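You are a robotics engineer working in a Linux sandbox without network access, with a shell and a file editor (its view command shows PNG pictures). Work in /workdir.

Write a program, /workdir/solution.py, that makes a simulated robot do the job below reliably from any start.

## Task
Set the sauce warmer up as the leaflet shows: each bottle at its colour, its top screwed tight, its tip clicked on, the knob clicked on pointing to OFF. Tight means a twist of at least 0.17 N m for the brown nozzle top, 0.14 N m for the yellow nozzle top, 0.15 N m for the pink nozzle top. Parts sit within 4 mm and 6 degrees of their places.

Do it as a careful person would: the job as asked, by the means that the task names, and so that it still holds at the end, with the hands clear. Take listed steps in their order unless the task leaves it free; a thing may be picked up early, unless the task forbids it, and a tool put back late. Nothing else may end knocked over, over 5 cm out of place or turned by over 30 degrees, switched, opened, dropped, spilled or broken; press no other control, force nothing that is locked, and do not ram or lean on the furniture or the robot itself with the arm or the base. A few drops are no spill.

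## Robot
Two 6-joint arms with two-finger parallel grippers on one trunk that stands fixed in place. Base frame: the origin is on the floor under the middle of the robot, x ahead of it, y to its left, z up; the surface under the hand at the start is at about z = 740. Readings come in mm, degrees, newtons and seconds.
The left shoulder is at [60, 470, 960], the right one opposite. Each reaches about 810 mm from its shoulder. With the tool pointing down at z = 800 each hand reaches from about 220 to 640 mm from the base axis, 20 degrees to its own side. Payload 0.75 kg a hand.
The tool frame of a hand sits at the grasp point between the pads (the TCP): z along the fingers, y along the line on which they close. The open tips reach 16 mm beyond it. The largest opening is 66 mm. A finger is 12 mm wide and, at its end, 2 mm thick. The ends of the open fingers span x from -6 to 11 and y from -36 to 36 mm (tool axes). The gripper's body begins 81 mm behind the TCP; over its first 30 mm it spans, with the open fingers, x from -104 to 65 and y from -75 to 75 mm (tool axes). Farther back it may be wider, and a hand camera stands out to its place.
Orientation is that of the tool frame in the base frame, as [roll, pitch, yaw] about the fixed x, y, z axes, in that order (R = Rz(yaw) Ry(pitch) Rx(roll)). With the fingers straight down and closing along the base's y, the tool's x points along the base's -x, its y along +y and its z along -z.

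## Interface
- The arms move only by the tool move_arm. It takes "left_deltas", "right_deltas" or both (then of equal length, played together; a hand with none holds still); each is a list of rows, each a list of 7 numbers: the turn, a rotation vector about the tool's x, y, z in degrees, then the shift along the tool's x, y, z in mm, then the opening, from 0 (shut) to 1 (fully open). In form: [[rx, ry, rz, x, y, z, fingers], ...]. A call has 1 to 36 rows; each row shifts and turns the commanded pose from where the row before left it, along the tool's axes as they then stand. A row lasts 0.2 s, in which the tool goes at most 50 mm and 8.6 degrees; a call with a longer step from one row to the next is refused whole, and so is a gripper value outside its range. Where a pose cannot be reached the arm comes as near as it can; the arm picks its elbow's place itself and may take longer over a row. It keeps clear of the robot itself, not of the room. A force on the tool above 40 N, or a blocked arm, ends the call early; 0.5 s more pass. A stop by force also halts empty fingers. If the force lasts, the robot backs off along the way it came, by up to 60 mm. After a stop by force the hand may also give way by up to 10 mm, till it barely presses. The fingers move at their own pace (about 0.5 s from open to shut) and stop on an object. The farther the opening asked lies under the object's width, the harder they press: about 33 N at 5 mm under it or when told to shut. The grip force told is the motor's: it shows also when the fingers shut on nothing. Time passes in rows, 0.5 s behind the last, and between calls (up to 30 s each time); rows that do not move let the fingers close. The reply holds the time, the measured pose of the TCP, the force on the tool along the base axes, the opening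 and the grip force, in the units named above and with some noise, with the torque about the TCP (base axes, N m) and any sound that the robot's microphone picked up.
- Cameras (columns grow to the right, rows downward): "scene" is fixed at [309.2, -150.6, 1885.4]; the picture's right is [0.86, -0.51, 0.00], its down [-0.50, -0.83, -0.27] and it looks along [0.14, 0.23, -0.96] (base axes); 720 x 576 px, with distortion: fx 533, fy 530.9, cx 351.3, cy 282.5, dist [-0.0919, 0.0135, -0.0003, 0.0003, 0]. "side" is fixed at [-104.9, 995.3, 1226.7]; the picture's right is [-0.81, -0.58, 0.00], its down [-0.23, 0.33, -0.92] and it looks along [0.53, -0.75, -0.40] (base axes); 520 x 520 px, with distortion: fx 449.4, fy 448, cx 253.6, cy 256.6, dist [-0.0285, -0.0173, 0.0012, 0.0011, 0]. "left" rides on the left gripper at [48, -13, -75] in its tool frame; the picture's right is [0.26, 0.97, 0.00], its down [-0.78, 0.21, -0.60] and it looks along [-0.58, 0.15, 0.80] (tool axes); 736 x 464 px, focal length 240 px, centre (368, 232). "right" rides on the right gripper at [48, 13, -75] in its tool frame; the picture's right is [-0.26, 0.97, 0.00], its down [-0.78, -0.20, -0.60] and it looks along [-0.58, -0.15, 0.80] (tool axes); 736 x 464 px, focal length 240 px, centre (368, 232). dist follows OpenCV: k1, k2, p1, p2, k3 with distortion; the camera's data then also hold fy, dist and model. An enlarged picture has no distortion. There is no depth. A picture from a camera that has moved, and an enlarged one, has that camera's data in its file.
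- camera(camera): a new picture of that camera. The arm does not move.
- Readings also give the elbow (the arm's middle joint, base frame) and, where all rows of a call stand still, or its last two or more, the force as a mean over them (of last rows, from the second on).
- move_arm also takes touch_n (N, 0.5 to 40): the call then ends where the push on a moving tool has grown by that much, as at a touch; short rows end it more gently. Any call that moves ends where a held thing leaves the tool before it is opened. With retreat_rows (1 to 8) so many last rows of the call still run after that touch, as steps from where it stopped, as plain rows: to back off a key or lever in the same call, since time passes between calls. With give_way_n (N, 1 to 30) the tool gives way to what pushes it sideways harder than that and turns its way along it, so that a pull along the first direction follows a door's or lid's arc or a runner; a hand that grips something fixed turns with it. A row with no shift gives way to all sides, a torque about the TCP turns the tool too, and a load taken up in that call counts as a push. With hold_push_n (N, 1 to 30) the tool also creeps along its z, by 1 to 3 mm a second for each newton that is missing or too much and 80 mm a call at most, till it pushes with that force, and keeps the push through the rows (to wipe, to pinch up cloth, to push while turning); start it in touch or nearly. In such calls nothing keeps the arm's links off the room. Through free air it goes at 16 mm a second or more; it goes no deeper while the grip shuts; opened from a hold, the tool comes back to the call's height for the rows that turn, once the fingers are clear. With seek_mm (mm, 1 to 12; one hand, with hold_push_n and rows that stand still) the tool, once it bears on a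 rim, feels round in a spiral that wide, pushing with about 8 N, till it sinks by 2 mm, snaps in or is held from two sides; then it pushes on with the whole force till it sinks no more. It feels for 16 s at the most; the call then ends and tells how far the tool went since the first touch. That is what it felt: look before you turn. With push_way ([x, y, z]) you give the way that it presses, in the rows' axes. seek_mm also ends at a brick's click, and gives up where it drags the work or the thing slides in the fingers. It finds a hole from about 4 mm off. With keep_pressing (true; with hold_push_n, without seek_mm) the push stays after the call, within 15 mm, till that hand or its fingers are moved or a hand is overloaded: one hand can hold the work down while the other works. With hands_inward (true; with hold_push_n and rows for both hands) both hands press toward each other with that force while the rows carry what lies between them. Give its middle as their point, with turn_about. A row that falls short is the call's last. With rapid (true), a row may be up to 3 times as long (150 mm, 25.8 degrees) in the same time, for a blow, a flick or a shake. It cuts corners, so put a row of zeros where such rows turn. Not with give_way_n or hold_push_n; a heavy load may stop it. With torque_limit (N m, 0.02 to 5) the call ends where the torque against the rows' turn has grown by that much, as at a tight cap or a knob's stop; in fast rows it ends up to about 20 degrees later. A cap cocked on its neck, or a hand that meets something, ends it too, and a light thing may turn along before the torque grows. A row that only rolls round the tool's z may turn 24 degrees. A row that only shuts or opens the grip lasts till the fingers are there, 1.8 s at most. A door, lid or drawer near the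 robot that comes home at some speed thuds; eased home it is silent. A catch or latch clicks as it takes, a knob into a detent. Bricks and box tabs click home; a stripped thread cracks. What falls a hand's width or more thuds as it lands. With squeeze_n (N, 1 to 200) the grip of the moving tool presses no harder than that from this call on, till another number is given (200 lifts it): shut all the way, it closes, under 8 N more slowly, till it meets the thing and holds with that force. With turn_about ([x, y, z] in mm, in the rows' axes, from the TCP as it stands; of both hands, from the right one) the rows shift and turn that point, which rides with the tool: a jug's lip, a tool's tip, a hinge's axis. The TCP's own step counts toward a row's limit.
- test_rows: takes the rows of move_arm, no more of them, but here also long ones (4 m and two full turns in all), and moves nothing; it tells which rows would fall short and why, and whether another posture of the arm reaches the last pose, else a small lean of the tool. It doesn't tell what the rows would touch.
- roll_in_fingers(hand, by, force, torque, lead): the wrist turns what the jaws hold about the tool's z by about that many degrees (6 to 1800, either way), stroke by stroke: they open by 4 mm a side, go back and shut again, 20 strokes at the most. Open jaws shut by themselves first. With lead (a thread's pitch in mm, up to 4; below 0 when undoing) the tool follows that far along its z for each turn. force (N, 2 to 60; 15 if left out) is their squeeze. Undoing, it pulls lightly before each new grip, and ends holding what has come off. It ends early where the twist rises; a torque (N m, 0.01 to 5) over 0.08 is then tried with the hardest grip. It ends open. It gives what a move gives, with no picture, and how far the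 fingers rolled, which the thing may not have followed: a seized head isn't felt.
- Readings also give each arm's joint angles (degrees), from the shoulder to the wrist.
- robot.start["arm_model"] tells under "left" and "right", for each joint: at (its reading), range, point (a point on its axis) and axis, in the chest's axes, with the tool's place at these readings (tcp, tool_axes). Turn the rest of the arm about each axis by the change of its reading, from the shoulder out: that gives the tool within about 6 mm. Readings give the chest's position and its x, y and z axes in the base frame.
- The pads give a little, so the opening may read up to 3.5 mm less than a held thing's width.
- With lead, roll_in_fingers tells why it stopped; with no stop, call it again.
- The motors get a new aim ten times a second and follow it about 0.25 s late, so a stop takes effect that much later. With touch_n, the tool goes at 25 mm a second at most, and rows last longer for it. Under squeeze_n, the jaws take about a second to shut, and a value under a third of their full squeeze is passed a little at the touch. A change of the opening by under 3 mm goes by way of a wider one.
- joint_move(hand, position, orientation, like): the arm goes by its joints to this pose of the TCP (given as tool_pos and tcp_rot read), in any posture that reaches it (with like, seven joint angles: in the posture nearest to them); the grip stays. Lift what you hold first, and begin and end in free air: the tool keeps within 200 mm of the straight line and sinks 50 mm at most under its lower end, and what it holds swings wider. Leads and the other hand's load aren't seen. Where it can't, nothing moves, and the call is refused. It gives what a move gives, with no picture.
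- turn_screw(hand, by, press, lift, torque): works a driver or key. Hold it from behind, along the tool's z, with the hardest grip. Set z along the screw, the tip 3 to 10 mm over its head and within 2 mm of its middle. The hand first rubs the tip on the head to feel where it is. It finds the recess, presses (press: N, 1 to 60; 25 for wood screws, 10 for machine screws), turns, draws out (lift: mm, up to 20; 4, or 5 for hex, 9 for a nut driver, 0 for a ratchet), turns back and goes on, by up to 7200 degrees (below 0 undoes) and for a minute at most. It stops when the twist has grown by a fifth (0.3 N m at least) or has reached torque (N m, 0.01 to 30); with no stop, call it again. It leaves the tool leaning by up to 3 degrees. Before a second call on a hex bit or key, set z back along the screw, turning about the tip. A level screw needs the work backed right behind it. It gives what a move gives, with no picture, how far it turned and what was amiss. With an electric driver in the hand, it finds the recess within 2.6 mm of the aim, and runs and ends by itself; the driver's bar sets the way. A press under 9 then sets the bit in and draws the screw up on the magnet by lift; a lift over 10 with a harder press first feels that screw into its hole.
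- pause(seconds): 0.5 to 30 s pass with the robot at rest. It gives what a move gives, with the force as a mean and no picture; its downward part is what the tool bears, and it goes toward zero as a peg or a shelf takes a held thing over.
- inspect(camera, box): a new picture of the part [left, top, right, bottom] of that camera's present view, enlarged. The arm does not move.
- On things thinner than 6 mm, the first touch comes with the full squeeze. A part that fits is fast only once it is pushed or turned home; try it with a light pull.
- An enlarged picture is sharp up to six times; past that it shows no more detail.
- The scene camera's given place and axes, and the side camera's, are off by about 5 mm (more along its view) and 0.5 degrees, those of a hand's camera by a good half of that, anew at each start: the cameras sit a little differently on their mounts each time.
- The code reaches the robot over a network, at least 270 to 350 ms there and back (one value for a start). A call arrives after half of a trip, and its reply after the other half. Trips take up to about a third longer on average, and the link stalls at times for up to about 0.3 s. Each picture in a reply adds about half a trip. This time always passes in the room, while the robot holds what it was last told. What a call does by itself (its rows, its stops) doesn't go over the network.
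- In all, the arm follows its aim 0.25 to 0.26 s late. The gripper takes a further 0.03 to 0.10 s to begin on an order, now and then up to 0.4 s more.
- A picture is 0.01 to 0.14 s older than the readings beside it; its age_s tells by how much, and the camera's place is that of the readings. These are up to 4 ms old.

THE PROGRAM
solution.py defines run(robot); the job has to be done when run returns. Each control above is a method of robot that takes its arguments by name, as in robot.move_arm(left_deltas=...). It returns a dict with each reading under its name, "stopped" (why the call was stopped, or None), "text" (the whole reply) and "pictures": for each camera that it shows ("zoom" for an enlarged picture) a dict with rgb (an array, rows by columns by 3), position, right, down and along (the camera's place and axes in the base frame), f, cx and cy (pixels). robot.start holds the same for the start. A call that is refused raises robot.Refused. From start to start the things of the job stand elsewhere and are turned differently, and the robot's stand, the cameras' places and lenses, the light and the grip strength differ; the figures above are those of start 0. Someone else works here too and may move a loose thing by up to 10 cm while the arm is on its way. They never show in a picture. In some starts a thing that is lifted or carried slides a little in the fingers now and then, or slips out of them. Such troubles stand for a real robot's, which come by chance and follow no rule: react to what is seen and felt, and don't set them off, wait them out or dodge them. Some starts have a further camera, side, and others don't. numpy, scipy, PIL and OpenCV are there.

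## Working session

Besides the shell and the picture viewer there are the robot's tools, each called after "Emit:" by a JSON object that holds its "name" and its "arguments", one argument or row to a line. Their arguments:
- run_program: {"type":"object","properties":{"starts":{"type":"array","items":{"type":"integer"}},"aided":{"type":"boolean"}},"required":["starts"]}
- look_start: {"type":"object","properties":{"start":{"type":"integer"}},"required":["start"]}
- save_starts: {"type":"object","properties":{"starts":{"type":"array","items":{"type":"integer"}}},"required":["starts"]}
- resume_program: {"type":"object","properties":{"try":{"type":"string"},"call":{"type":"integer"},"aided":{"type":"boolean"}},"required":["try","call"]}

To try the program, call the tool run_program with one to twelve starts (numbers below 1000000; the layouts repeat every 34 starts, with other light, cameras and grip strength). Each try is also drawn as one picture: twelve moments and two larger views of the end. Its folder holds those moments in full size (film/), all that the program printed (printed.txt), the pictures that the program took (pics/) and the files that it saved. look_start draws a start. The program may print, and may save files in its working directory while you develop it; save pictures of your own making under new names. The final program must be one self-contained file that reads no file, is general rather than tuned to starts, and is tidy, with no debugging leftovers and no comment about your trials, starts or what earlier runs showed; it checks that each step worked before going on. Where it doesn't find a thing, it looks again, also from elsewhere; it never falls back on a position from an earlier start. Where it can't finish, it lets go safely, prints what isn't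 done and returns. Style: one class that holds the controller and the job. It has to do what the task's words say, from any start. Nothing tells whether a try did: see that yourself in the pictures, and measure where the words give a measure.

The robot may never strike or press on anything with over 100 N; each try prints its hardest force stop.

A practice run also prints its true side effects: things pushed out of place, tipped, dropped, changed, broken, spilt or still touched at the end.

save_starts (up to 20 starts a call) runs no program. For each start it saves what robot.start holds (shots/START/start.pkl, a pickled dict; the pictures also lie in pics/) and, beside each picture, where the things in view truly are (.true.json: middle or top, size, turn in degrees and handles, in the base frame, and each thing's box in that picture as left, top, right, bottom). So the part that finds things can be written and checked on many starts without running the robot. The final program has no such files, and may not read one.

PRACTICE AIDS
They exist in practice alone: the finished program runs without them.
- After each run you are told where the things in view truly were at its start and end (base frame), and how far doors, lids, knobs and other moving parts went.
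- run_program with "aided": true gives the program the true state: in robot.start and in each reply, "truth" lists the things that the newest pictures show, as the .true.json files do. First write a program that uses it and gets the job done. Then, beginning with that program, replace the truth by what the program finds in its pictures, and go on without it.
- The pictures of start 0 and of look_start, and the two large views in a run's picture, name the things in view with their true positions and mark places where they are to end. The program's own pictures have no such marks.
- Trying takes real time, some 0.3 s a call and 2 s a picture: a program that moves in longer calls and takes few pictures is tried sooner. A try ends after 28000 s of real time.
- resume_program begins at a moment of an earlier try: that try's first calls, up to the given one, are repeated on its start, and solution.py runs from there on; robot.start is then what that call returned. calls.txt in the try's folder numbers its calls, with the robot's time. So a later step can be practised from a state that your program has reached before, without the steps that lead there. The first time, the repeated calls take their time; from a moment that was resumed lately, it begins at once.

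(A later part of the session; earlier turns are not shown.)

```bash
cd /workdir && cat src/e_ctrl.py src/f_look.py
```

```text
from d_see import *  #DEV


# ----------------------------------------------------------------------------------------------
# The controller and the job
# ----------------------------------------------------------------------------------------------
MOST_EXTRA = np.radians([0.4, 1.5, 1.2, 0.6, 0.8, 0.6])
YIELD = np.radians([0, 0.4, 0.3, 4.0, 1.4, 0]) / 1000        # a joint's give under 1 N mm
STAND_FRONT, STAND_TOP, WALL = 180.0, 835.0, 850.0
TABLE_AREA = ((225, 800), (-560, 800))
PARK = {"left": pose([270, 520, 1090], tool_down(0)), "right": pose([270, -470, 1090], tool_down(0))}
PARTS = (["pan", "plate"] + [f"{colour} {kind}" for kind in ("bottle", "top", "tip")
                             for colour in COLOURS] + ["knob"])
LOOK_GAP = {"pan": 22, "plate": 25, "bottle": 20, "top": 70, "tip": 45, "knob": 50}
TRIALS = [np.zeros(3)] + [rot_z(k * 137.5 * DEG)[:, 0] * 1.1 * math.sqrt(k + 1) for k in range(12)]
TWIST, TWIST_MARGIN = 7.5 * DEG, 0.07                         # a row of a stroke; N m over tight


class SauceWarmerJob:
    """Finds the parts, corrects the arms' readings by what the cameras see, and assembles."""

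    def __init__(self, robot):
        self.robot = robot
        self.reading = robot.start
        self.white = {camera: white_of(p) for camera, p in robot.start["pictures"].items()}
        self.offsets = {hand: np.zeros(6) for hand in HANDS}        # true less read joint angles
        self.mounts = {camera: np.zeros(6) for camera in HANDS + ("scene",)}
        self.aim = {hand: None for hand in HANDS}                   # the commanded pose, if known
        self.ways = {hand: np.zeros(6) for hand in HANDS}           # how each joint last turned
        self.extra = {hand: np.zeros((2, 6)) for hand in HANDS}     # lag learnt, back and forth
        self.jaws = {hand: FULL_OPENING for hand in HANDS}          # the opening asked for
        self.where = {}                                             # part: its pose
        self.held = {}                                              # hand: (part, pose in the tool)
        self.heard = ""                                             # the sounds since last cleared
        self.holes = {}                                             # colour: its hole, from -1 to 1
        self.ruled_out = []                                         # (part, place where it isn't)
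        self.turned = {}                                            # top on its bottle: its turn
        self.fitted = []                                            # parts in the warmer

    # ------------------------------------------------------------------ readings and plain moves
    def joints(self, hand):
        """The arm's true joint angles."""
        read = np.radians(self.reading[hand + "_joint angles"])[[0, 1, 3, 4, 5, 6]]
        read *= [-1, 1, 1, -1, 1, -1] if hand == "left" else 1
        J = jacobian(hand, read)[:3]
        miss = self.reading[hand + "_tool_pos"] - forward(hand, read)[:3, 3]
        return read + J.T @ np.linalg.solve(J @ J.T + 1e3 * np.eye(3), miss) + self.offsets[hand]

    def tool(self, hand):
        return forward(hand, self.joints(hand))

    def opening(self, hand):
        return self.reading[hand + "_opening"]

    def command(self, hand, q, push=0.0):
        """The pose to command for true joint angles and a downward push (N): the joints sag, trail
        by their friction and give under the load."""
        _, _, points = forward(hand, q, True)
        out = np.linalg.norm((points[3] - points[0])[:2])
        sag = np.radians([0, -0.003 * out, -0.25, 0, 0, 0])
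        friction = np.radians([0.1, 0.2 + 0.0018 * out, 0.35, 0.1, 0.18, 0.18])
        ways, (back, forth) = self.ways[hand], self.extra[hand]
        lag = sag + ways * friction + ((1 - ways) * back + (1 + ways) * forth) / 2
        return forward(hand, q - self.offsets[hand] + lag - push * YIELD * jacobian(hand, q)[2])

    def relax(self, hand):
        """Commands the pose that holds the arm where it is, which ends any push."""
        self.ways[hand][:] = 0
        aim = self.command(hand, self.joints(hand))
        angles = Rotation.from_matrix(aim[:3, :3]).as_euler("xyz", degrees=True)
        self.reading = self.robot.joint_move(hand=hand, position=aim[:3, 3].tolist(),
                                             orientation=angles.tolist(),
                                             like=self.reading[hand + "_joint angles"])
        self.aim[hand] = aim

    def send(self, hand, steps, **options):
        """Plays steps (a turn in degrees and a shift, in the tool's axes); tells why it stopped."""
        rows = [[float(v) for v in step] + [self.jaws[hand] / FULL_OPENING] for step in steps]
        for first in range(0, len(rows), 36):
            self.reading = self.robot.move_arm(**{hand + "_deltas": rows[first:first + 36]}, **options)
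            self.heard += " ".join(line for line in self.reading["text"].splitlines()
                                   if line.startswith("heard"))
            self.noted(hand)  #DEV
            if self.reading["stopped"]:
                break
        if self.reading["stopped"] or "hold_push_n" in options or "out of reach" in self.reading["text"]:
            self.aim[hand] = None
        elif self.aim[hand] is not None:
            for row in rows:
                self.aim[hand] = self.aim[hand] @ pose(row[3:6], rot(np.radians(row[:3])))
        return self.reading["stopped"]

    def follow(self, hand, path, rest=2, learn=0.0, push=0.0, **options):
        """Moves through joint angles, a row each; `learn` takes that share of the miss to heart."""
        if self.aim[hand] is None:
            self.relax(hand)
        before, aim, steps = self.joints(hand), self.aim[hand], []
        for q in path:
            turning = np.clip(np.abs(q - before) / (0.04 * DEG) - 0.5, 0, 1)
            self.ways[hand] += (np.sign(q - before) - self.ways[hand]) * turning
            step = inv(aim) @ self.command(hand, q, push)
            turn, shift = rotvec(step[:3, :3]), step[:3, 3]
            count = int(max(np.linalg.norm(turn) / (8.5 * DEG), np.linalg.norm(shift) / 49)) + 1
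            steps += [np.r_[turn / DEG, rot(-turn * k / count) @ shift] / count for k in range(count)]
            before, aim = q, aim @ step
        stopped = self.send(hand, steps + [np.zeros(6)] * rest, **options)
        if self.aim[hand] is not None:
            shares = np.clip(1 + np.outer((-1, 1), self.ways[hand]), 0, 1)
            self.extra[hand] = np.clip(self.extra[hand] + learn * shares * (before - self.joints(hand)),
                                       -MOST_EXTRA, MOST_EXTRA)
        return stopped

    def set_jaws(self, hand, opening, **options):
        self.jaws[hand] = min(opening, FULL_OPENING)
        self.send(hand, np.zeros((3, 6)), **options)

    @staticmethod
    def straight(hand, start, goal, count):
        """Joint angles along the straight line between two poses (None where out of reach)."""
        turn = rotvec(start[:3, :3].T @ goal[:3, :3])
        return [inverse(hand, pose(start[:3, 3] + s * (goal[:3, 3] - start[:3, 3]),
                                   start[:3, :3] @ rot(s * turn)))
                for s in np.arange(1, count + 1) / count]

    def glide(self, hand, goal, pace=12.0, **options):
        """Moves the tool straight to a pose, `pace` mm a row."""
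        start = self.tool(hand)
        step = inv(start) @ goal
        length = max(np.linalg.norm(step[:3, 3]), 150 * np.linalg.norm(rotvec(step[:3, :3])))
        path = self.straight(hand, start, goal, int(length / pace) + 1)
        stopped = self.follow(hand, [q for q in path if q is not None], **options)
        if stopped:
            raise RuntimeError(f"the {hand} arm was {stopped}")

    def settle(self, hand, goal, within=0.7, height=2.0, tries=5):
        """Corrects the tool's pose until it reads right, leaving small errors to the light joints."""
        for attempt in range(tries + 1):
            q = self.joints(hand)
            now = forward(hand, q)
            miss = np.r_[goal[:3, 3] - now[:3, 3], rotvec(goal[:3, :3] @ now[:3, :3].T)]
            self.trace("settle", miss[:3], miss[3:] / DEG)  #DEV
            level_right = abs(miss[2]) < height and np.linalg.norm(miss[3:]) < (0.6 + within / 2) * DEG
            if (level_right and np.linalg.norm(miss[:2]) < within) or attempt == tries:
                break
            weights = np.r_[3, 3, 0.6, [2 / DEG] * 3]
            moving = [0, 3, 4, 5] if level_right and np.linalg.norm(miss[:2]) < 2.5 else list(range(6))
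            J = jacobian(hand, q)[:, moving] * weights[:, None]
            q[moving] += np.linalg.solve(J.T @ J + np.eye(len(moving)) * (0.3 / DEG) ** 2,
                                         J.T @ (miss * weights))
            if self.follow(hand, [q], learn=0.7):
                break
        return np.linalg.norm(miss[:2])

    # ------------------------------------------------------------------ clear paths
    def reach(self, hand, T, bend=28.0):
        """Joint angles for a pose that lies well within the arm's range, else None."""
        q = inverse(hand, T)
        if q is None or q[2] - UPPER_BEND < bend * DEG or q[4] < 14 * DEG:
            return None
        read = q - self.offsets[hand]
        return q if np.all((read > JOINT_LOW) & (read < JOINT_HIGH)) else None

    def arm_balls(self, hand, q, opening, load=None):
        """Balls round the arm, the hand and its load (a part and its pose in the tool)."""
        T, _, points = forward(hand, q, True)
        balls = hand_balls(opening)
        if load:
            body = shape_of(load[0])
            skin = apply(load[1], np.vstack([body.corners[::2], body.edges[::4, :3]]))
            balls = np.vstack([balls, np.c_[skin, np.ones(len(skin))]])
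        forearm = points[2] + np.outer(np.linspace(0, 0.9, 7), points[3] - points[2])
        return np.vstack([np.c_[apply(T, balls[:, :3]), balls[:, 3]], np.c_[forearm, np.full(7, 34)]])

    def clearance(self, balls, ignore=(), where=None):
        """The least gap between balls and the things round them, the table's top aside."""
        points, radii = balls[:, :3], balls[:, 3]
        gap = np.min(np.minimum(np.maximum(points[:, 0] - STAND_FRONT, points[:, 2] - STAND_TOP),
                                WALL - points[:, 0]) - radii)
        for name, T in (where or self.where).items():
            if name not in ignore:
                body = shape_of(name)
                local = (points - T[:3, 3]) @ T[:3, :3]
                near = np.linalg.norm(local - body.middle, axis=1) - radii - body.bound < min(gap, 60)
                if near.any():
                    gap = min(gap, np.min(distance(body, local[near]) - radii[near]))
        return min(gap, 60.0)

    def raised(self, hand, T, height):
        """The pose lifted to a height, and drawn in toward the shoulder as far as that needs."""
        inward = unit((SHOULDER[hand] - T[:3, 3]) * [1, 1, 0])
        for pull in range(0, 300, 10):
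            lifted = shifted(T, UP * max(height - T[2, 3], 0) + inward * pull)
            if height <= T[2, 3] or self.reach(hand, lifted, 20) is not None:
                return lifted
        return T

    def route(self, hand, goal):
        """Joint angles up, across and down to the goal, no higher than it takes to keep clear."""
        start = self.tool(hand)
        opening = max(self.jaws[hand], self.opening(hand))

        def gap_at(q):
            return self.clearance(self.arm_balls(hand, q, opening, self.held.get(hand)))

        ends = [(T[:3, 3], gap_at(q)) for T, q in ((start, self.joints(hand)),
                                                   (goal, inverse(hand, goal)))]
        best = (-np.inf, None)
        for height in np.arange(min(start[2, 3], goal[2, 3]), 1200, 30):
            first, last = self.raised(hand, start, height), self.raised(hand, goal, height)
            up, down = (self.straight(hand, a, b, int(np.linalg.norm((a - b)[:3, 3]) / 15) + 1)
                        for a, b in ((start, first), (last, goal)))
            if any(q is None for q in up + down):
                continue
            across = inverse(hand, last) - up[-1]
            count = int(np.max(np.abs(across) * [600, 600, 400, 200, 200, 120]) / 15) + 1
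            path = up + [up[-1] + across * k / count for k in range(1, count + 1)] + down
            worst = 0.0
            for q in path:
                at = forward(hand, q)[:3, 3]
                wanted = min([25.0] + [min(gap, 8) - 1 + 0.3 * np.linalg.norm((at - end)[:2])
                                       for end, gap in ends])
                worst = min(worst, gap_at(q) - wanted)
                if worst <= best[0]:
                    break
            best = max(best, (worst, path), key=lambda pair: pair[0])
            if worst >= 0:
                break
        if best[0] < -15:
            raise RuntimeError(f"the {hand} arm has no clear way")
        return np.array([self.joints(hand)] + best[1])

    def travel(self, hand, goal, pace=42.0):
        """Takes the tool to a pose by a clear route, starting and stopping gently."""
        other = HANDS[hand == "left"]
        if goal is not PARK[hand] and np.linalg.norm((self.tool(other) - PARK[other])[:3, 3]) > 60:
            self.travel(other, PARK[other])
        path = self.route(hand, goal)
        poses = [forward(hand, q) for q in path]
        rows = np.cumsum([0] + [max(np.linalg.norm((a - b)[:3, 3]) / pace, 1e-6,
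                                    np.linalg.norm(rotvec(a[:3, :3].T @ b[:3, :3])) / (8.2 * DEG))
                                for a, b in zip(poses, poses[1:])])
        count = math.ceil(rows[-1]) + 3
        speeds = np.minimum(1, np.minimum(np.arange(1, count + 1) / 3, np.arange(count, 0, -1) / 4) ** 1.3)
        times = np.cumsum(speeds) / speeds.sum() * rows[-1]
        stopped = self.follow(hand, np.array([np.interp(times, rows, angles) for angles in path.T]).T)
        if stopped:
            raise RuntimeError(f"the {hand} arm was {stopped}")
from e_ctrl import *  #DEV
class SauceWarmerJob(SauceWarmerJob):  #DEV

    # ------------------------------------------------------------------ looking
    def look(self, camera, around=None):
        """A new view; `around` (points in the base frame) asks for an enlarged one of them."""
        if around is None:
            picture = self.robot.camera(camera=camera)["pictures"][camera]
        else:
            whole = make_view(self.robot.start["pictures"][camera], 1)
            whole.camera, whole.read = camera, self.joints(camera) - self.offsets[camera]
            size = np.array(whole.image.shape[1::-1])
            pixels = np.clip(project(whole, apply(inv(self.eye(whole)), around)), 0, size)
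            half = size / 2 * np.clip(np.max((np.ptp(pixels, axis=0) + 24) / size), 1 / 5, 0.95)
            middle = np.clip((pixels.min(0) + pixels.max(0)) / 2, half, size - half)
            box = [int(v) for v in np.r_[middle - half, middle + half]]
            picture = self.robot.inspect(camera=camera, box=box)["pictures"]["zoom"]
        view = make_view(picture, self.white[camera])
        view.camera, view.read = camera, None
        if camera in HANDS:
            view.read = inverse(camera, view.told @ inv(MOUNT[camera]))
            view.fingers = fingers_shape(self.opening(camera))
        view.free = free_mask(view, self.own_fingers(view))
        return view

    def mount(self, camera):
        return nudged(MOUNT[camera], self.mounts[camera], np.zeros(3))

    def eye(self, view):
        """Where the camera truly was."""
        if view.camera in HANDS:
            return forward(view.camera, view.read + self.offsets[view.camera]) @ self.mount(view.camera)
        return nudged(view.told, self.mounts[view.camera], np.zeros(3))

    def own_fingers(self, view):
        return [(view.fingers, inv(self.mount(view.camera)), 1.5)] if view.camera in HANDS else []

    def blockers(self, view, name):
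        """All that may hide a part in this view, in the camera's frame."""
        back = inv(self.eye(view))
        found = self.own_fingers(view)
        found += [(shape_of(other), back @ T, -0.5 if other in self.fitted + ["housing"] else 1.5)
                  for other, T in self.where.items() if other != name]
        if self.held.get(view.camera, (name,))[0] != name:
            other, grip = self.held[view.camera]
            found.append((shape_of(other), inv(self.mount(view.camera)) @ grip, 1.5))
        return found

    def rate_places(self, name, views, places, step, exact):
        """How well the part, standing at each place (x, y, yaw), fits all the views together."""
        total, weights = np.zeros(len(places)), np.zeros(len(places))
        for view in views:
            eye = self.eye(view)
            blockers = self.blockers(view, name) if exact else None
            if shape_of(name).profile.size and not exact:
                places = np.c_[places[:, :2], np.arctan2(*(eye[:2, 3] - places[:, :2]).T[::-1])]
            poses = np.float32(inv(eye)) @ upright(places)
            pixels = project(view, placed_at(poses, shape_of(name).middle[None])[:, 0])
            inside = np.abs(pixels / view.image.shape[1::-1] - 0.5).max(1) < 0.6
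            inside = np.flatnonzero(inside | (exact and inside.any()))
            for first in range(0, len(inside), 8000):
                some = inside[first:first + 8000]
                score, shown = rate(view, name, poses[some], step, blockers)
                total[some] += score * shown ** 2
                weights[some] += shown ** 2
        return total / (weights + 0.15 + 0.04 * len(views))

    def search(self, name, views, area=TABLE_AREA):
        """The likeliest pose of a part that stands on the table within an area, and its score."""
        body = shape_of(name)
        step = float(np.clip(body.radius / 3.5, 4, 12 if body.radius > 150 else 10))
        turn = 1.3 * step / body.radius
        yaws = [0.0] if body.profile.size else np.arange(0, body.period, turn)
        if name == "leaflet":
            yaws = np.arange(-120 * DEG, -60 * DEG, turn)
        places = np.stack(np.meshgrid(*(np.arange(*span, step) for span in area), yaws), -1).reshape(-1, 3)
        for other, T in self.where.items():
            if other != name:
                feet = apply(inv(T), level(places, TABLE))
                span = np.abs(shape_of(other).corners).max(0) * (0.8 if shape_of(other).profile.size else 1)
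                places = places[np.any(np.abs(feet) > span, axis=1)]
        for other, place in self.ruled_out:
            if other == name:
                places = places[np.linalg.norm(places[:, :2] - place[:2], axis=1) > 2.5 * step]
        scores = self.rate_places(name, views, places, step, False)
        near = np.linspace(-1, 1, 7)
        turns = (np.arange(-15, 16) * 12 * DEG if name == "knob"
                 else near * turn if body.period else [0.0])
        best = (0.0, None)
        for _ in range(6):
            place = places[scores.argmax()]
            same = np.linalg.norm(places[:, :2] - place[:2], axis=1) < 3 * step
            scores[same & (np.abs(wrap(places[:, 2] - place[2], body.period or 1)) < 3 * turn)] = -1
            close = place + grid(near * step, near * step, turns)
            rated = self.rate_places(name, views, close, step / 2.5, True)
            if rated.max() > best[0]:
                best = (float(rated.max()), upright(close)[rated.argmax()].astype(float))
        self.trace("search", name, round(best[0], 2), best[1])  #DEV
        return best

    # ------------------------------------------------------------------ survey and calibration
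    def calibrate(self, sightings, fingers):
        """Finds the joints' offsets, the cameras' mounts and the parts' places that agree best with
        the sightings (view, part, its fit) and with where each hand's camera sees its fingers."""
        names = sorted({name for _, name, _ in sightings})
        places = {name: self.where[name] for name in names}
        noise = np.diag(np.r_[[0.15 * DEG] * 3, [0.5] * 3] ** 2)

        def root(information):
            values, vectors = np.linalg.eigh(np.linalg.solve(np.eye(6) + information @ noise, information))
            return (vectors * np.sqrt(np.maximum(values, 0))).T

        roots = [root(fit.information) for _, _, fit in sightings]
        finger_roots = {hand: 3 * root(fit.information) for hand, fit in fingers.items()}
        offset = np.radians([1.2, 0.6, 0.8, 3, 1.5, 3])
        mount = np.r_[[0.2 * DEG] * 3, [2.5] * 3]
        scale = np.r_[offset, offset, mount, mount, [0.4 * DEG] * 3, 4, 4, 8,
                      np.tile([0.3, 30, 30], len(names))]

        def misfit(fit, expected, about):
            D = inv(fit.pose) @ expected
            return np.r_[(D[[2, 0, 1], [1, 2, 0]] - D[[1, 2, 0], [2, 0, 1]]) / 2, apply(D, about) - about]

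        def residuals(x):
            values = x * scale
            self.offsets = dict(zip(HANDS, values[:12].reshape(2, 6)))
            self.mounts = dict(zip(HANDS + ("scene",), values[12:30].reshape(3, 6)))
            for name, (yaw, dx, dy) in zip(names, values[30:].reshape(-1, 3)):
                turn = rot_z(yaw if shape_of(name).period else 0)
                self.where[name] = places[name] @ pose([dx, dy, 0], turn)
            backs = {id(view): view for view, _, _ in sightings}
            backs = {key: inv(self.eye(view)) for key, view in backs.items()}
            misses = [R @ misfit(fit, backs[id(view)] @ self.where[name], shape_of(name).middle)
                      for R, (view, name, fit) in zip(roots, sightings)]
            misses += [finger_roots[hand] @ misfit(fit, inv(self.mount(hand)), fit.about)
                       for hand, fit in fingers.items()]
            misses = np.array(misses)
            sizes = np.sum(misses ** 2, axis=1, keepdims=True) / 9 + 1e-9
            return np.r_[(misses * np.sqrt(np.log1p(sizes) / sizes)).ravel(), x]

        start = np.concatenate(list(self.offsets.values()) + list(self.mounts.values())
                               + [np.zeros(3 * len(names))]) / scale
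        result = least_squares(residuals, start, method="lm", max_nfev=25 * len(start), ftol=1e-4)
        residuals(result.x)
        self.trace("calibrate", len(sightings), round(result.cost, 1), *[np.degrees(v) for v in self.offsets.values()], *[v[3:] for v in self.mounts.values()])  #DEV

    def fit_fingers(self, views):
        """Where the open fingers stand in a hand's camera: they alone stay sharp in the mean picture."""
        view = SimpleNamespace(**{**vars(views[0]), "image": sum(v.image for v in views) / len(views)})
        nominal = inv(MOUNT[view.camera])
        fits = [fit_edges(view, view.fingers, nominal @ pose(shift), np.r_[[0.25 * DEG] * 3, 4, 4, 4],
                          6, prior=nominal) for shift in grid((-3, 0, 3), (-3, 0, 3), (0,))]
        fit = max(fits, key=lambda f: f.support)
        fit.about = view.fingers.middle
        back = nominal @ inv(fit.pose)
        self.mounts[view.camera] = np.r_[rotvec(back[:3, :3]), back[:3, 3]]
        self.trace("fingers", view.camera, fit.support, back[:3, 3])  #DEV
        return fit

    def first_sighting(self, view):
        """Finds the housing in the view of a hand whose true turn isn't known yet."""
        tool = forward(view.camera, view.read)
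        turns = Rotation.from_rotvec(grid(*[np.arange(-9, 9.1, 1.2) * DEG] * 2, np.arange(-9, 10, 1.5) * DEG))
        poses = np.tile(np.eye(4), (len(turns), 1, 1))
        poses[:, :3, :3] = turns.as_matrix()
        poses[len(poses) // 2] = np.eye(4)
        poses = inv(self.mount(view.camera)) @ poses @ (inv(tool) @ self.where["housing"])
        score, shown = rate(view, "housing", poses, 7, self.own_fingers(view))
        fits = [fit_edges(view, SHAPES["housing"], poses[k], np.r_[[0.05] * 3, [15] * 3], 7,
                          self.own_fingers(view)) for k in np.argsort(-score * shown ** 0.3)[:16:2]]
        return max(fits, key=lambda f: f.support)

    def sightings(self, views, names, reach):
        found = []
        for view, name in itertools.product(views, names):
            T = inv(self.eye(view)) @ self.where[name]
            if T[2, 3] > 50 and shape_of(name).radius * view.f > 7 * np.linalg.norm(T[:3, 3]):
                fit = fit_edges(view, shape_of(name), T, np.r_[[reach * 0.3 * DEG] * 3, [reach] * 3],
                                reach, self.blockers(view, name))
                if fit.support > 0.5 and fit.share > 0.5:
                    found.append((view, name, fit))
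        return found

    def vantage(self, hand, point, distance_from, swing=0.0, lowest=0.0):
        """A clear pose from which the hand's camera sees a point, as nearly from above as may be."""
        heading = math.atan2(*(point - SHOULDER[hand])[1::-1])
        for back, tilt in itertools.product(distance_from + np.arange(0, 400, 50), range(0, 56, 8)):
            R = tool_down(heading + swing, tilt * DEG, heading)
            T = pose(point - back * R[:, 2], R)
            q = self.reach(hand, T, 35)
            if (q is not None and T[2, 3] > lowest
                    and self.clearance(self.arm_balls(hand, q, FULL_OPENING, self.held.get(hand))) > 25):
                return T
        raise RuntimeError(f"the {hand} hand finds no place to look from")

    def tour(self, hand, shift=(0, 0, 0)):
        """Views of the hand's half of the table."""
        side = 1 if hand == "left" else -1
        views = []
        for x, y, z, heading, tilt in ((330, 20, 1030, -25, 0), (400, 0, 1060, -5, 24),
                                       (490, 130, 1070, -75, 14), (430, 250, 1070, 0, 26),
                                       (480, 340, 1050, 50, 4), (340, 290, 1030, 0, 0)):
            y += 70 + (110 if hand == "left" and y > 200 else 0)
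            self.travel(hand, pose(np.array([x, side * y, z]) + shift,
                                   tool_down(side * heading * DEG, tilt * DEG)))
            views.append(self.look(hand))
        return views

    def read_labels(self, views):
        """Gives each colour the hole behind its label."""
        tones = np.zeros((3, 3))
        for view, hole in itertools.product(views, (-1, 0, 1)):
            label = grid(-35 + HOLE_PITCH * hole + np.arange(-30, 31, 4), (-57, -53, -49), (83.7,))
            pixels = project(view, apply(inv(self.eye(view)) @ self.where["housing"], label))[None]
            tones[hole + 1] += [np.mean(colour_map(sample(view.image, pixels), colour)
                                        * sample(view.free, pixels)) for colour in COLOURS]
        order = max(itertools.permutations(range(3)), key=lambda holes: tones[holes, range(3)].sum())
        self.holes = {colour: hole - 1 for colour, hole in zip(COLOURS, order)}
        self.trace("labels", tones, self.holes)  #DEV

    def survey(self):
        """Finds all parts, and with them the errors of the arms' readings and the cameras' mounts."""
        for hand in HANDS:
            self.travel(hand, PARK[hand])
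        views = [self.look("scene")]
        score, housing = self.search("housing", views)
        self.where["housing"] = housing
        fingers, first = {}, self.sightings(views, ["housing"], 6)
        for hand in HANDS[::-1]:
            own = []
            for swing, back in ((-30, 230), (25, 260)):
                self.travel(hand, self.vantage(hand, apply(housing, [0, 0, 84]), back, swing * DEG, 1020))
                own.append(self.look(hand))
            own += self.tour(hand)
            fingers[hand] = self.fit_fingers(own)
            for view in own:
                view.free = free_mask(view, self.own_fingers(view))
            fits = [(view, "housing", self.first_sighting(view)) for view in own[:4]]
            self.trace("first", hand, np.array([[f.support, f.share] for _, _, f in fits]).ravel())  #DEV
            first += [entry for entry in fits if entry[2].support > 0.5 and entry[2].share > 0.4]
            views += own
        self.calibrate(first, fingers)
        large = ["leaflet", "plate", "pan"] + [f"{colour} bottle" for colour in COLOURS[::-1]]
        middling = [f"{colour} top" for colour in COLOURS[::-1]] + ["knob"]
        for names, reach in ((large, 7), (middling, 4), ([f"{c} tip" for c in COLOURS[::-1]], 0)):
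            for name in names:
                score, T = self.search(name, views)
                if score > 0.25:
                    self.where[name] = T
            if reach:
                self.calibrate(self.sightings(views, list(self.where), reach), fingers)
        self.read_labels(views)
        self.views = views  #DEV
```

```bash
cd /workdir && cat src/g_hand.py src/h_job.py; cat tools/devjob.py tools/dev.py tools/plancheck.py
```

```text
from f_look import *  #DEV
class SauceWarmerJob(SauceWarmerJob):  #DEV

    # ------------------------------------------------------------------ measuring from close by
    def measure(self, hand, name, reach=4.0, lean=0.5, rise=1.5, around=None):
        """Fits a part near where it is thought to be, in a close view. Gives its pose, or None."""
        body = shape_of(name)
        if around is None:
            around = apply(self.where[name], body.corners + 2 * reach * np.sign(body.corners))
        view = self.look(hand, around)
        eye, blockers = self.eye(view), self.blockers(view, name)
        turn = reach / body.radius if body.period else 1e-3
        spread = np.array([lean * DEG, lean * DEG, turn, reach, reach, rise])
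        yaws = np.arange(4) * 45 * DEG if name == "knob" else [0]
        fit = max((fit_part(view, name, inv(eye) @ self.where[name] @ pose(rotation=rot_z(yaw)),
                            spread, blockers) for yaw in yaws), key=lambda f: f.support)
        self.shown(view, name, fit, inv(eye) @ self.where[name], spread, blockers)  #DEV
        T = eye @ (pointing(view, fit.pose) if name == "knob" else fit.pose)
        self.trace("measure", name, fit.support, fit.share, T, (T - self.where[name])[:3, 3], tone(view, name, fit.pose))  #DEV
        return T if fit.support > 0.42 and fit.share > 0.08 else None

    def measure_held(self, hand):
        """Finds anew how the part lies in the fingers."""
        name, grip = self.held[hand]
        body = shape_of(name)
        view = self.look(hand, apply(self.tool(hand) @ grip, body.corners + 8 * np.sign(body.corners)))
        for size in (2.0, 6.0):
            spread = np.array([DEG, DEG, DEG if body.period else 1e-4, 1, 1, 1]) * size
            fit = fit_part(view, name, inv(self.mount(hand)) @ grip, spread, self.own_fingers(view))
            if fit.support > 0.6:
                break
        self.shown(view, name + " held", fit, inv(self.mount(hand)) @ grip, spread, self.own_fingers(view))  #DEV
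        change = inv(grip) @ self.mount(hand) @ fit.pose  #DEV
        self.trace("held", name, fit.support, fit.share, grip[:3, :3] @ change[:3, 3], grip[:3, :3] @ rotvec(change[:3, :3]) / DEG, self.opening(hand))  #DEV
        if fit.support < 0.4:
            raise RuntimeError(f"the {name} isn't seen in the {hand} hand")
        self.held[hand] = (name, self.mount(hand) @ fit.pose)

    def find(self, name, hand=None):
        """Looks for a part again: round its last place if a hand is there, then everywhere."""
        last = self.where.pop(name, None)
        if hand and last is not None:
            views = []
            for swing in (-40, 40):
                self.travel(hand, self.vantage(hand, last[:3, 3], 220, swing * DEG, 960))
                views.append(self.look(hand))
            score, T = self.search(name, views, [(v - 130, v + 130) for v in last[:2, 3]])
            if score > 0.33:
                self.where[name] = T
                return
        for shift in ((0, 0, 0), (-45, 0, -25)):
            views = self.tour("right", shift) + self.tour("left", shift)
            self.travel("left", PARK["left"])
            score, T = self.search(name, views + [self.look("scene")])
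            if score > 0.25:
                self.where[name] = T
                return
        raise RuntimeError(f"the {name} is nowhere to be seen")

    # ------------------------------------------------------------------ choosing grips
    def stance_cost(self, hand, T, opening, ignore):
        """How awkward a pose of the tool is; infinite where it is out of reach or has no room."""
        q = self.reach(hand, T, 20)
        if q is None or self.reach(hand, shifted(T, 18 * UP), 12) is None:
            return np.inf
        balls = self.arm_balls(hand, q, opening)
        thick = balls[balls[:, 3] > 9]
        gap = min(self.clearance(balls, ignore), np.min(thick[:, 2] - thick[:, 3]) - TABLE)
        if gap < 2:
            return np.inf
        return (12 / gap + max(0, 42 - (q[2] - UPPER_BEND) / DEG) / 12
                + (q[5] / 2) ** 2 + (q[3] / 1.5) ** 2)

    def stances(self, name, T, ignore=()):
        """For a part at a pose: a function that gives what each spin of a hand's grip costs."""
        @functools.cache
        def costs(hand, number):
            grip = GRIPS[kind_of(name)][number]
            return np.array([self.stance_cost(hand, T @ P, grip.opening, (name, *ignore))
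                             for P in grip.poses])
        costs.pose = T
        return costs

    @staticmethod
    def plan(name, start, goal, hands=HANDS):
        """The best hand and grip to take a part from one pose to another (both given by stances)."""
        period = shape_of(name).period
        best = SimpleNamespace(cost=np.inf)
        for (number, grip), hand in itertools.product(enumerate(GRIPS[kind_of(name)]), hands):
            if grip.cost + start(hand, number).min() >= best.cost:
                continue
            costs = grip.cost + np.add.outer(start(hand, number), goal(hand, number))
            if period:
                costs[np.abs(wrap(np.subtract.outer(grip.spins, grip.spins), period)) > 0.01] = np.inf
            i, j = np.unravel_index(costs.argmin(), costs.shape)
            if costs[i, j] < best.cost:
                best = SimpleNamespace(cost=costs[i, j], hand=hand, grip=grip, take=grip.poses[i],
                                       goal=goal.pose @ grip.poses[j] @ inv(grip.poses[i]), final=False)
        return best

    def free_spots(self, name, hands, count=5, avoid=None):
        """Poses on the table with room for a part and the hand round it, handy for these hands."""
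        body = shape_of(name)
        spots = grid(np.arange(250 + body.radius, 600, 20), np.arange(-400, 660, 20), (TABLE,))
        far = np.max([np.abs(np.linalg.norm((spots - SHOULDER[hand])[:, :2], axis=1) - 400)
                      for hand in hands], axis=0)
        spots, far = spots[far < 260], far[far < 260]
        room = np.array([self.clearance(np.c_[spot + np.outer((10, 50, 110), UP),
                                              (body.radius + 10, 40, 60)], (name,)) for spot in spots])
        costs = np.where(room > 4, np.maximum(far, 125) - 2 * np.minimum(room, 35), np.inf)
        if avoid is not None:
            costs[np.linalg.norm(spots - avoid, axis=1) < 150] = np.inf
        found = []
        while len(found) < count and costs.min() < np.inf:
            found.append(pose(spots[costs.argmin()]))
            costs[np.linalg.norm(spots - found[-1][:3, 3], axis=1) < 50] = np.inf
        return found

    def plan_relay(self, name, start, goal, avoid=None):
        """The best way to a free spot from which the part can go on to its goal."""
        period = shape_of(name).period
        best = SimpleNamespace(cost=np.inf)
        takers, givers = ([hand for hand in HANDS if self.plan(name, end, end, [hand]).cost < np.inf]
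                          for end in (start, goal))
        for first, second in itertools.product(takers, givers):
            for spot, yaw in itertools.product(self.free_spots(name, (first, second), 3, avoid),
                                               np.arange(0, period or 0.1, 30 * DEG)):
                between = self.stances(name, spot @ pose(rotation=rot_z(yaw)))
                plan = self.plan(name, start, between, [first])
                if plan.cost < best.cost:
                    plan.cost += self.plan(name, between, goal, [second]).cost
                    best = min(best, plan, key=lambda p: p.cost)
        return best

    # ------------------------------------------------------------------ taking and setting down
    def hover(self, hand, name, T):
        """The tool's pose T, lifted clear of a part."""
        return self.raised(hand, T, apply(self.where[name], shape_of(name).corners)[:, 2].max() + 48)

    def pick(self, name, plan):
        """Takes a part up as planned. Gives False, without touching it, if it stands elsewhere."""
        hand, body = plan.hand, shape_of(name)
        self.jaws[hand] = FULL_OPENING
        self.travel(hand, self.hover(hand, name, self.where[name] @ plan.take))
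        before, seen = self.where[name], self.measure(hand, name)
        if seen is None:
            self.ruled_out.append((name, before[:3, 3]))
            self.find(name, hand)
            return False
        self.where[name] = pose(seen[:3, 3], before[:3, :3] @ rot_z(yaw_of(inv(before) @ seen)))
        T = self.where[name] @ plan.take
        if (abs(yaw_of(inv(before) @ seen)) > 20 * DEG
                or self.stance_cost(hand, T, plan.grip.opening, (name, holder_of(name))) == np.inf):
            return False
        self.jaws[hand] = plan.grip.opening
        above = self.raised(hand, T, max(T[2, 3] + 18, seen[2, 3] + min(body.height, 26) + 10))
        self.glide(hand, above)
        self.settle(hand, above, 2.0, 5.0)
        self.glide(hand, T, 6, learn=0.5)
        self.settle(hand, T, 1.3, 2.0, 3)
        self.set_jaws(hand, 0)
        self.trace("shut", self.opening(hand), self.reading[hand + "_gripper_force"], (self.tool(hand) - T)[:3, 3])  #DEV
        self.held[hand] = (name, inv(self.tool(hand)) @ self.where.pop(name))
        if abs(self.opening(hand) + 1 - plan.grip.width) > 4:
            self.let_go(hand, plan.grip.opening)
            return False
        self.glide(hand, self.raised(hand, T, T[2, 3] + 20), 6)
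        self.measure_held(hand)
        return True

    def let_go(self, hand, opening):
        """Opens the fingers and lifts them clear."""
        name, grip = self.held.pop(hand)
        T = self.tool(hand)
        self.where[name] = T @ grip
        self.set_jaws(hand, opening)
        self.glide(hand, self.raised(hand, T, T[2, 3] + 18), 6, rest=0)
        self.glide(hand, self.hover(hand, name, T))
        self.jaws[hand] = FULL_OPENING

    def set_down(self, hand, spot, opening):
        """Stands the held part on the table."""
        name = self.held[hand][0]
        self.travel(hand, shifted(spot, 22 * UP) @ inv(self.held[hand][1]), 30)
        self.measure_held(hand)
        T = spot @ inv(self.held[hand][1])
        self.glide(hand, shifted(T, 8 * UP), 5)
        self.settle(hand, shifted(T, 8 * UP), 3, 4)
        self.glide(hand, shifted(T, -3 * UP), 3)
        self.trace("set down", (self.tool(hand) - T)[:3, 3])  #DEV
        self.relax(hand)
        self.let_go(hand, opening)
        self.where[name] = pose([*self.where[name][:2, 3], TABLE], spot[:3, :3])
from g_hand import *  #DEV
class SauceWarmerJob(SauceWarmerJob):  #DEV

    # ------------------------------------------------------------------ fitting the parts
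    def seat(self, name, where=None):
        """Where a part belongs, upright under the mouth of what holds it."""
        _, at, depth = SEATS[kind_of(name)]
        holder = (where or self.where)[holder_of(name)]
        hole = HOLE_PITCH * self.holes[colour_of(name)] if kind_of(name) == "bottle" else 0
        return pose(apply(holder, np.add(at, (hole, 0, depth))) - depth * UP, rot_z(yaw_of(holder)))

    def goal_stances(self, name, where=None):
        return self.stances(name, self.seat(name, where),
                            ("pan", "plate") if kind_of(name) == "plate" else ())

    def fetch(self, name):
        """Takes a part in a grip that serves to fit it, by way of a free spot where that helps."""
        relayed = False
        for _ in range(8):
            if name not in self.where:
                self.find(name)
            start, goal = self.stances(name, self.where[name]), self.goal_stances(name)
            plan = self.plan(name, start, goal)
            plan.final = True
            if plan.cost > (30 if relayed else 7):
                plan = min(plan, self.plan_relay(name, start, goal), key=lambda p: p.cost - 2 * p.final)
            self.trace("plan", name, plan.cost, *([plan.hand, plan.final, plan.take, plan.goal] if plan.cost < np.inf else []))  #DEV
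            if plan.cost == np.inf:
                raise RuntimeError(f"no hand can get at the {name} or its place")
            if self.pick(name, plan):
                if plan.final:
                    return plan
                self.set_down(plan.hand, plan.goal, plan.grip.opening)
                relayed = True
        raise RuntimeError(f"the {name} could not be picked up")

    def insert(self, hand, name, goal):
        """Lowers the held part into its seat, trying round about where it lands on the rim."""
        depth = SEATS[kind_of(name)][2]
        probe = min(depth, 14)
        feet = shape_of(name).corners * [1, 1, 0]
        for offset in TRIALS:
            T = shifted(goal, offset) @ inv(self.held[hand][1])
            above = shifted(T, (depth + 5) * UP)
            self.glide(hand, above, 5, learn=0.5)
            self.settle(hand, above, 0.7, 3.0)
            self.heard = ""
            self.glide(hand, shifted(T, (depth - probe - 4) * UP), 2.5)
            self.measure_held(hand)
            placed = self.tool(hand) @ self.held[hand][1]
            sunk = goal[2, 3] + depth - apply(placed, feet)[:, 2].max()
            self.rep(f"probe sunk {sunk:.1f} of {probe} off {(placed - goal)[:2, 3]}", hand)  #DEV
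            if sunk > 0.5 * probe or "snap" in self.heard:
                break
            self.glide(hand, shifted(self.tool(hand), (max(sunk, 0) + 7) * UP), 4, rest=0)
        else:
            raise RuntimeError(f"the {name} doesn't go in")
        if depth > probe:
            T = pose([*placed[:2, 3], goal[2, 3]], goal[:3, :3]) @ inv(self.held[hand][1])
            self.glide(hand, shifted(T, -4 * UP), 5)
            self.rep(f"home {(self.tool(hand) - T)[:3, 3]}", hand)  #DEV

    def click(self, hand, name):
        """Presses the held part down until it snaps on."""
        q = self.joints(hand)
        for push in (6, 11, 16, 21):
            if "snap" in self.heard:
                return
            self.follow(hand, [q], push=push)
            self.rep(f"click {push}", hand)  #DEV
        if "snap" not in self.heard:
            raise RuntimeError(f"the {name} doesn't click on")

    def plan_stroke(self, name):
        """The hand, and its poses in a top's frame, for a long clockwise stroke with little tilt."""
        best = (0, None, None)
        for grip, hand in itertools.product(GRIPS["top"], HANDS):
            out = self.where[name][:3, 3] - SHOULDER[hand]
            headings = math.atan2(out[1], out[0]) - yaw_of(self.where[name]) - np.arange(-20, 21) * TWIST
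            poses = [pose(rotation=rot_z(heading)) @ grip.poses[0] for heading in headings]
            clear = [self.stance_cost(hand, self.where[name] @ P, grip.opening, (name, holder_of(name)))
                     < np.inf and self.reach(hand, self.where[name] @ P, 26) is not None for P in poses]
            for good, run in itertools.groupby(zip(clear, poses), lambda pair: pair[0]):
                run = [P for _, P in run]
                worth = good * (len(run) - 3) / (1 + 2 * grip.cost)
                if worth > best[0]:
                    best = (worth, hand, run)
        if not best[0]:
            raise RuntimeError(f"no hand can turn the {name}")
        return best[1:]

    def screw(self, name):
        """Turns a top home, pressing down so that its bottle stands firm, until the twist is met."""
        hand, stroke = self.plan_stroke(name)
        twist = TIGHT[colour_of(name)] + TWIST_MARGIN
        self.trace("stroke", hand, len(stroke), stroke[0])  #DEV
        self.jaws[hand] = 52
        self.travel(hand, self.hover(hand, name, self.where[name] @ stroke[0]))
        start, met = self.where[name], 0
        while self.turned[name] < 2.2 * THREAD_TURN:
            def path_from(turned):
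                sinking = np.minimum((turned + TWIST * np.arange(len(stroke))) / THREAD_TURN, 1)
                return [inverse(hand, shifted(start, -THREAD_DEPTH * share * UP) @ P)
                        for share, P in zip(sinking, stroke)]
            path = path_from(self.turned[name])
            self.glide(hand, forward(hand, path[0]), 6, learn=0.5)
            self.settle(hand, forward(hand, path[0]), 1.3, 1.5, 3)
            self.set_jaws(hand, 0)
            if abs(self.opening(hand) - 39) > 3:
                raise RuntimeError(f"the fingers missed the {name}")
            ahead = (self.turned[name] + len(stroke) * TWIST) / THREAD_TURN
            push = float(np.interp(ahead, (0.9, 0.95, 1.5, 2), (6, 16, 16, 22)))
            self.ways[hand][1:3] = 1
            self.follow(hand, [self.joints(hand)], push=push)
            self.rep(f"pressed {push:.0f}", hand)  #DEV
            stopped = self.follow(hand, path[1:], push=push, torque_limit=twist)
            self.rep("turned", hand)  #DEV
            reached = int(np.argmin([abs(q[5] - self.joints(hand)[5]) for q in path]))
            self.turned[name] += max(reached, 1) * TWIST
            met += "torque" in (stopped or "") and self.turned[name] > 0.9 * THREAD_TURN
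            self.trace("total", self.turned[name] / DEG, met)  #DEV
            self.relax(hand)
            self.set_jaws(hand, 52)
            if met == 2:
                self.where[name] = shifted(start, -THREAD_DEPTH * UP)
                self.glide(hand, self.hover(hand, name, self.tool(hand)), 8)
                return hand
            lowered = shifted(start, -THREAD_DEPTH * min(self.turned[name] / THREAD_TURN, 1) * UP)
            self.follow(hand, [inverse(hand, shifted(lowered, 2 * UP) @ P) for P in stroke[reached::-1]])
        raise RuntimeError(f"the {name} doesn't get tight")

    def check_seated(self, hand, name, goal):
        """Looks whether a part sits at its goal, and notes where it is."""
        self.where[name] = goal
        self.set_jaws(hand, FULL_OPENING)
        seen = self.measure(hand, name, 2.5, 1.5, 2.5)
        if seen is None:
            del self.where[name]
            raise RuntimeError(f"the {name} isn't seen in its place")
        self.where[name] = seen
        body = shape_of(name)
        off = apply(seen, body.corners) - apply(goal, body.corners)
        self.trace("seated", name, off.mean(0), off[:, 2].max(), yaw_of(inv(goal) @ seen) / DEG)  #DEV
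        if (np.linalg.norm(off.mean(0)[:2]) > 5 or off[:, 2].max() > 4.5
                or abs(yaw_of(inv(goal) @ seen)) > 5 * DEG):
            raise RuntimeError(f"the {name} doesn't sit right")
        top = body.height * UP
        self.where[name] = pose(apply(seen, top) - top, rot_z(yaw_of(seen)))

    def look_at_seat(self, hand, name):
        """Measures again what a part goes into, as far as the hand's camera sees it."""
        holder, depth = holder_of(name), SEATS[kind_of(name)][2]
        around = apply(self.seat(name), grid((-70, 70), (-70, 70), (depth,))) if name == "knob" else None
        seen = self.measure(hand, holder, 2.0, 0.4, 1.2, around)
        if seen is not None:
            self.where[holder] = seen
        return seen is not None

    def fit(self, name):
        """One step of the leaflet: fetches a part, puts it in its place and makes it fast."""
        kind = kind_of(name)
        if name == "pan":
            self.travel("left", self.vantage("left", self.seat(name)[:3, 3], 170, -40 * DEG))
            self.look_at_seat("left", name)
        plan = self.fetch(name)
        hand, spin = plan.hand, inv(self.seat(name)) @ plan.goal
        T = plan.goal @ inv(self.held[hand][1])
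        self.travel(hand, self.raised(hand, T, T[2, 3] + SEATS[kind][2] + LOOK_GAP[kind]), 30)
        if kind not in ("pan", "plate"):
            self.look_at_seat(hand, name)
        self.measure_held(hand)
        self.insert(hand, name, self.seat(name) @ spin)
        if kind in ("tip", "knob"):
            self.click(hand, name)
        self.relax(hand)
        self.let_go(hand, min(plan.grip.opening, plan.grip.width + 14))
        self.check_seated(hand, name, self.seat(name))
        if kind == "top":
            self.turned[name] = 0.0
            self.save("on " + name)  #DEV
            hand = self.screw(name)
            self.check_seated(hand, name, shifted(self.seat(name), -THREAD_DEPTH * UP))
        self.fitted.append(name)

    def work(self):
        if not self.where:
            self.survey()
            self.save("survey")  #DEV
        for name in PARTS:
            if name not in self.fitted:
                self.fit(name)
                self.save(name)  #DEV
import sys; sys.path.insert(0,'/workdir/tools')
from dev import *
import glob,importlib,os
M=importlib.import_module(os.path.basename(sorted(glob.glob('/workdir/src/[a-z]_*.py'))[-1])[:-3])
globals().update({k:v for k,v in vars(M).items() if not k.startswith('__') and k!='run'})
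np.set_printoptions(precision=1,suppress=True,linewidth=250)
TN={'warmer housing':'housing','water pan':'pan','bottle plate':'plate','thermostat knob':'knob','leaflet':'leaflet'}
for c in COLOURS: TN.update({c+' squeeze bottle':c+' bottle',c+' nozzle top':c+' top',c+' tip cap':c+' tip'})
def fmt(a):
    if isinstance(a,np.ndarray):
        if a.shape==(4,4): return '<%.1f %.1f %.1f y%.1f t%.1f>'%(*a[:3,3],yaw_of(a)/DEG,math.acos(min(1,abs(a[2,2])))/DEG)
        return '['+' '.join('%.*f'%(2 if abs(a).max()<1.5 else 1,x) for x in a.ravel())+']' if a.size else '[]'
    return '%.2f'%a if isinstance(a,(float,np.floating)) else str(a)
class Dev(SauceWarmerJob):
    def trace(s,*a): print('%4d %6.1f'%(getattr(s.robot,'n',0),s.reading['clock']),*map(fmt,a),flush=True,file=open('trace.txt','a') if os.getcwd()!='/workdir' else None)
    def shown(s,view,name,fit,T0=None,spread=None,blockers=()):
        im=np.clip(view.image[...,::-1],0,255).astype(np.uint8).copy()
        im=(255*(im/max(np.percentile(im,99),1)).clip(0,1)**0.7).astype(np.uint8)
        if hasattr(fit,'seen'):
            for p,w in zip(project(view,apply(fit.pose,fit.seen.points)),fit.weights):
                cv2.circle(im,(int(p[0]*16),int(p[1]*16)),24,(0,int(255*w),int(255*(1-w))),-1,cv2.LINE_AA,4)
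        cv2.putText(im,'%.2f %.2f'%(fit.support,fit.share),(4,im.shape[0]-8),0,0.7,(255,255,0),2)
        d='fits' if os.getcwd()!='/workdir' else 'view/fits'
        os.makedirs(d,exist_ok=True);cv2.imwrite('%s/%04d_%s.jpg'%(d,getattr(s.robot,'n',0),name.replace(' ','_')),im)
        v={k:x for k,x in vars(view).items() if k not in('layers','image','free')}
        pickle.dump(dict(view=v,png=cv2.imencode('.png',np.clip(view.image*s.white[view.camera]+.5,0,255).astype(np.uint8))[1],white=s.white[view.camera],name=name,T0=T0,spread=spread,blockers=blockers,pose=fit.pose,support=fit.support,eye=s.eye(view)),open('%s/%04d_%s.pkl'%(d,getattr(s.robot,'n',0),name.replace(' ','_')),'wb'))
    def noted(s,h):
        known=('clock','left_','right_','chest','left joints','right joints','stops so far')
        x=[l[:200] for l in s.reading['text'].split('\n') if not l.startswith(known)]
        if x: s.trace('   NOTE',*x)
    def rep(s,t,h='left'):
        r=s.reading;T=s.tool(h)
        known=('clock','left_','right_','chest','left joints','right joints')
        s.trace(t,T,'F',np.array(r.get(h+'_mean force',r[h+'_wrist_force'])),'Mz %.3f'%(T[:3,2]@r[h+'_torque']),'op',s.opening(h),r[h+'_gripper_force'])
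    def true(s,*names,cam='side'):
        r=s.robot.camera(camera=cam);T={TN.get(t['name'],t['name']):t for t in r.get('truth',[])}
        s.trace('      TRUE',*['%s %s y%s t%s'%(n,T[n]['centre'],T[n]['yaw'],T[n]['tilt']) for n in names if n in T]);return T
    def save(s,tag):
        pickle.dump(({k:v for k,v in vars(s).items() if k not in('robot','views')},s.robot.n,s.robot.start),open(f'state_{tag}.pkl'.replace(' ','_'),'wb'));s.trace('SAVED',tag)
    @classmethod
    def resume(c,robot,path):
        d,n,st=pickle.load(open(path,'rb'));s=c(SimpleNamespace(start=st));vars(s).update(d);s.robot=Log(robot);s.robot.n=n;s.robot.start=st
        print('resumed',path,robot.start.get('clock'),s.reading['clock']);return s
    def compare(s,things):
        out=[]
        for t in things:
            n=TN[t['name']]
            if n not in s.where: out.append(n+' MISSING');continue
            T=s.where[n];b=shape_of(n);d=apply(T,b.middle)-t['centre']
            out.append(n[:2]+n.split()[-1][:3]+'(%.0f,%.0f'%tuple(d[:2])+(',%.0fd'%(wrap(yaw_of(T)-t['yaw']*DEG,b.period)/DEG) if b.period else '')+')')
        print('ERR',*out)

def main(robot,state=None):
    import traceback
    j=Dev.resume(robot,'/workdir/runs/'+state) if state else Dev(Log(robot));t=time.time()
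    try: j.work()
    except Exception as e:
        j.trace('FAILED',traceback.format_exc());print('FAILED',repr(e)[:200])
    print('fitted',len(j.fitted),'real %.0f cpu %.0f'%(time.time()-t,time.process_time()))
import sys,pickle,time,atexit
sys.path.insert(0,'/workdir/src')
from a_kin import *
class Log:
    def __init__(s,robot):
        s.r=robot;s.start=robot.start;s.Refused=robot.Refused;s.f=open('log.pkl','wb');s.n=0;s.put('start',{},robot.start)
    def put(s,n,k,r):
        r=dict(r)
        if r.get('pictures'): r['pictures']={c:{a:(b if a!='rgb' else cv2.imencode('.png',b)[1]) for a,b in p.items()} for c,p in r['pictures'].items()}
        pickle.dump((n,k,r),s.f);s.f.flush()
    def note(s,**k): pickle.dump(('note',k,{}),s.f);s.f.flush()
    def __getattr__(s,n):
        def f(**k):
            s.n+=1
            r=getattr(s.r,n)(**k);s.put(n,k,r);return r
        return f
def load(d,pics=True):
    f=open(d+'/log.pkl','rb');L=[]
    while 1:
        try: n,k,r=pickle.load(f)
        except Exception: break
        if pics:
            for p in (r.get('pictures') or {}).values(): p['rgb']=cv2.imdecode(p['rgb'],1)
        L.append((n,k,r))
    return L
def read(r,h): return pose(r[h+'_tool_pos'],Rotation.from_euler('xyz',r[h+'_tcp_rot'],degrees=True).as_matrix())
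class Simple:
    def __init__(s,robot):
        s.r=Log(robot);s.last=robot.start;s.cmd={h:read(robot.start,h) for h in HANDS};s.g={h:1 for h in HANDS}
    def go(s,h,T,**k):
        a=inverse(h,s.cmd[h]);b=inverse(h,T)
        n=1
        while 1:
            P=[s.cmd[h]]+[forward(h,a+(b-a)*i/n) for i in range(1,n+1)]
            D=[inv(P[i])@P[i+1] for i in range(n)]
            rows=np.array([[*np.degrees(rotvec(d[:3,:3])),*d[:3,3],s.g[h]] for d in D])
            if np.linalg.norm(rows[:,:3],axis=1).max()<8.3 and np.linalg.norm(rows[:,3:6],axis=1).max()<40: break
            n+=1
        rows=rows.tolist()+[[0]*6+[s.g[h]]]*2
        for i in range(0,len(rows),36):
            s.last=s.r.move_arm(**{h+'_deltas':rows[i:i+36]},**k)
            if s.last['stopped']: print('STOP',s.last['stopped'])
        s.cmd[h]=T;s.r.note(hand=h,cmd=T)
        return s.last
import sys; sys.path.insert(0,'/workdir/tools')
from devjob import *
from truth import truth,start
def world(s):
    j=Dev(SimpleNamespace(start=start(s)));j.holes=dict(zip(COLOURS,(-1,0,1)))
    for t in truth(s).values():
        n=TN[t['name']];j.where[n]=pose([*t['centre'][:2],740],rot_z(t['yaw']*DEG if shape_of(n).period else 0))
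    return j
tl=lambda P:round(math.acos(min(1,-P[2,2]))/DEG)
if __name__=='__main__':
  for s in map(int,sys.argv[1:]):
    j=world(s);out=[];t=time.time()
    for n in PARTS:
        tag=n[0]+kind_of(n)[:2]
        if n not in j.where: out.append(tag+':?');j.where[n]=j.seat(n);continue
        a,b=j.stances(n,j.where[n]),j.goal_stances(n)
        p=j.plan(n,a,b);p.final=True
        if p.cost>7: p=min(p,j.plan_relay(n,a,b),key=lambda p:p.cost-2*p.final)
        if p.cost==np.inf: out.append(tag+':NO'+('take' if j.plan(n,a,a).cost==np.inf else '')+('give' if j.plan(n,b,b).cost==np.inf else ''))
        else: out.append('%s%s%d/%.0f'%('' if p.final else '>',p.hand[0],tl(p.take),p.cost))
        j.where[n]=j.seat(n)
        if kind_of(n)=='top':
            try: h,st=j.plan_stroke(n);out[-1]+='(%d,%d)'%(tl(st[0]),(len(st)-1)*7.5) if tl(st[0]) or len(st)<41 else ''
            except RuntimeError: out[-1]+='(NO)'
            j.where[n]=shifted(j.where[n],-6*UP)
    print(s,*out,'%.0fs'%(time.time()-t),flush=True)
```

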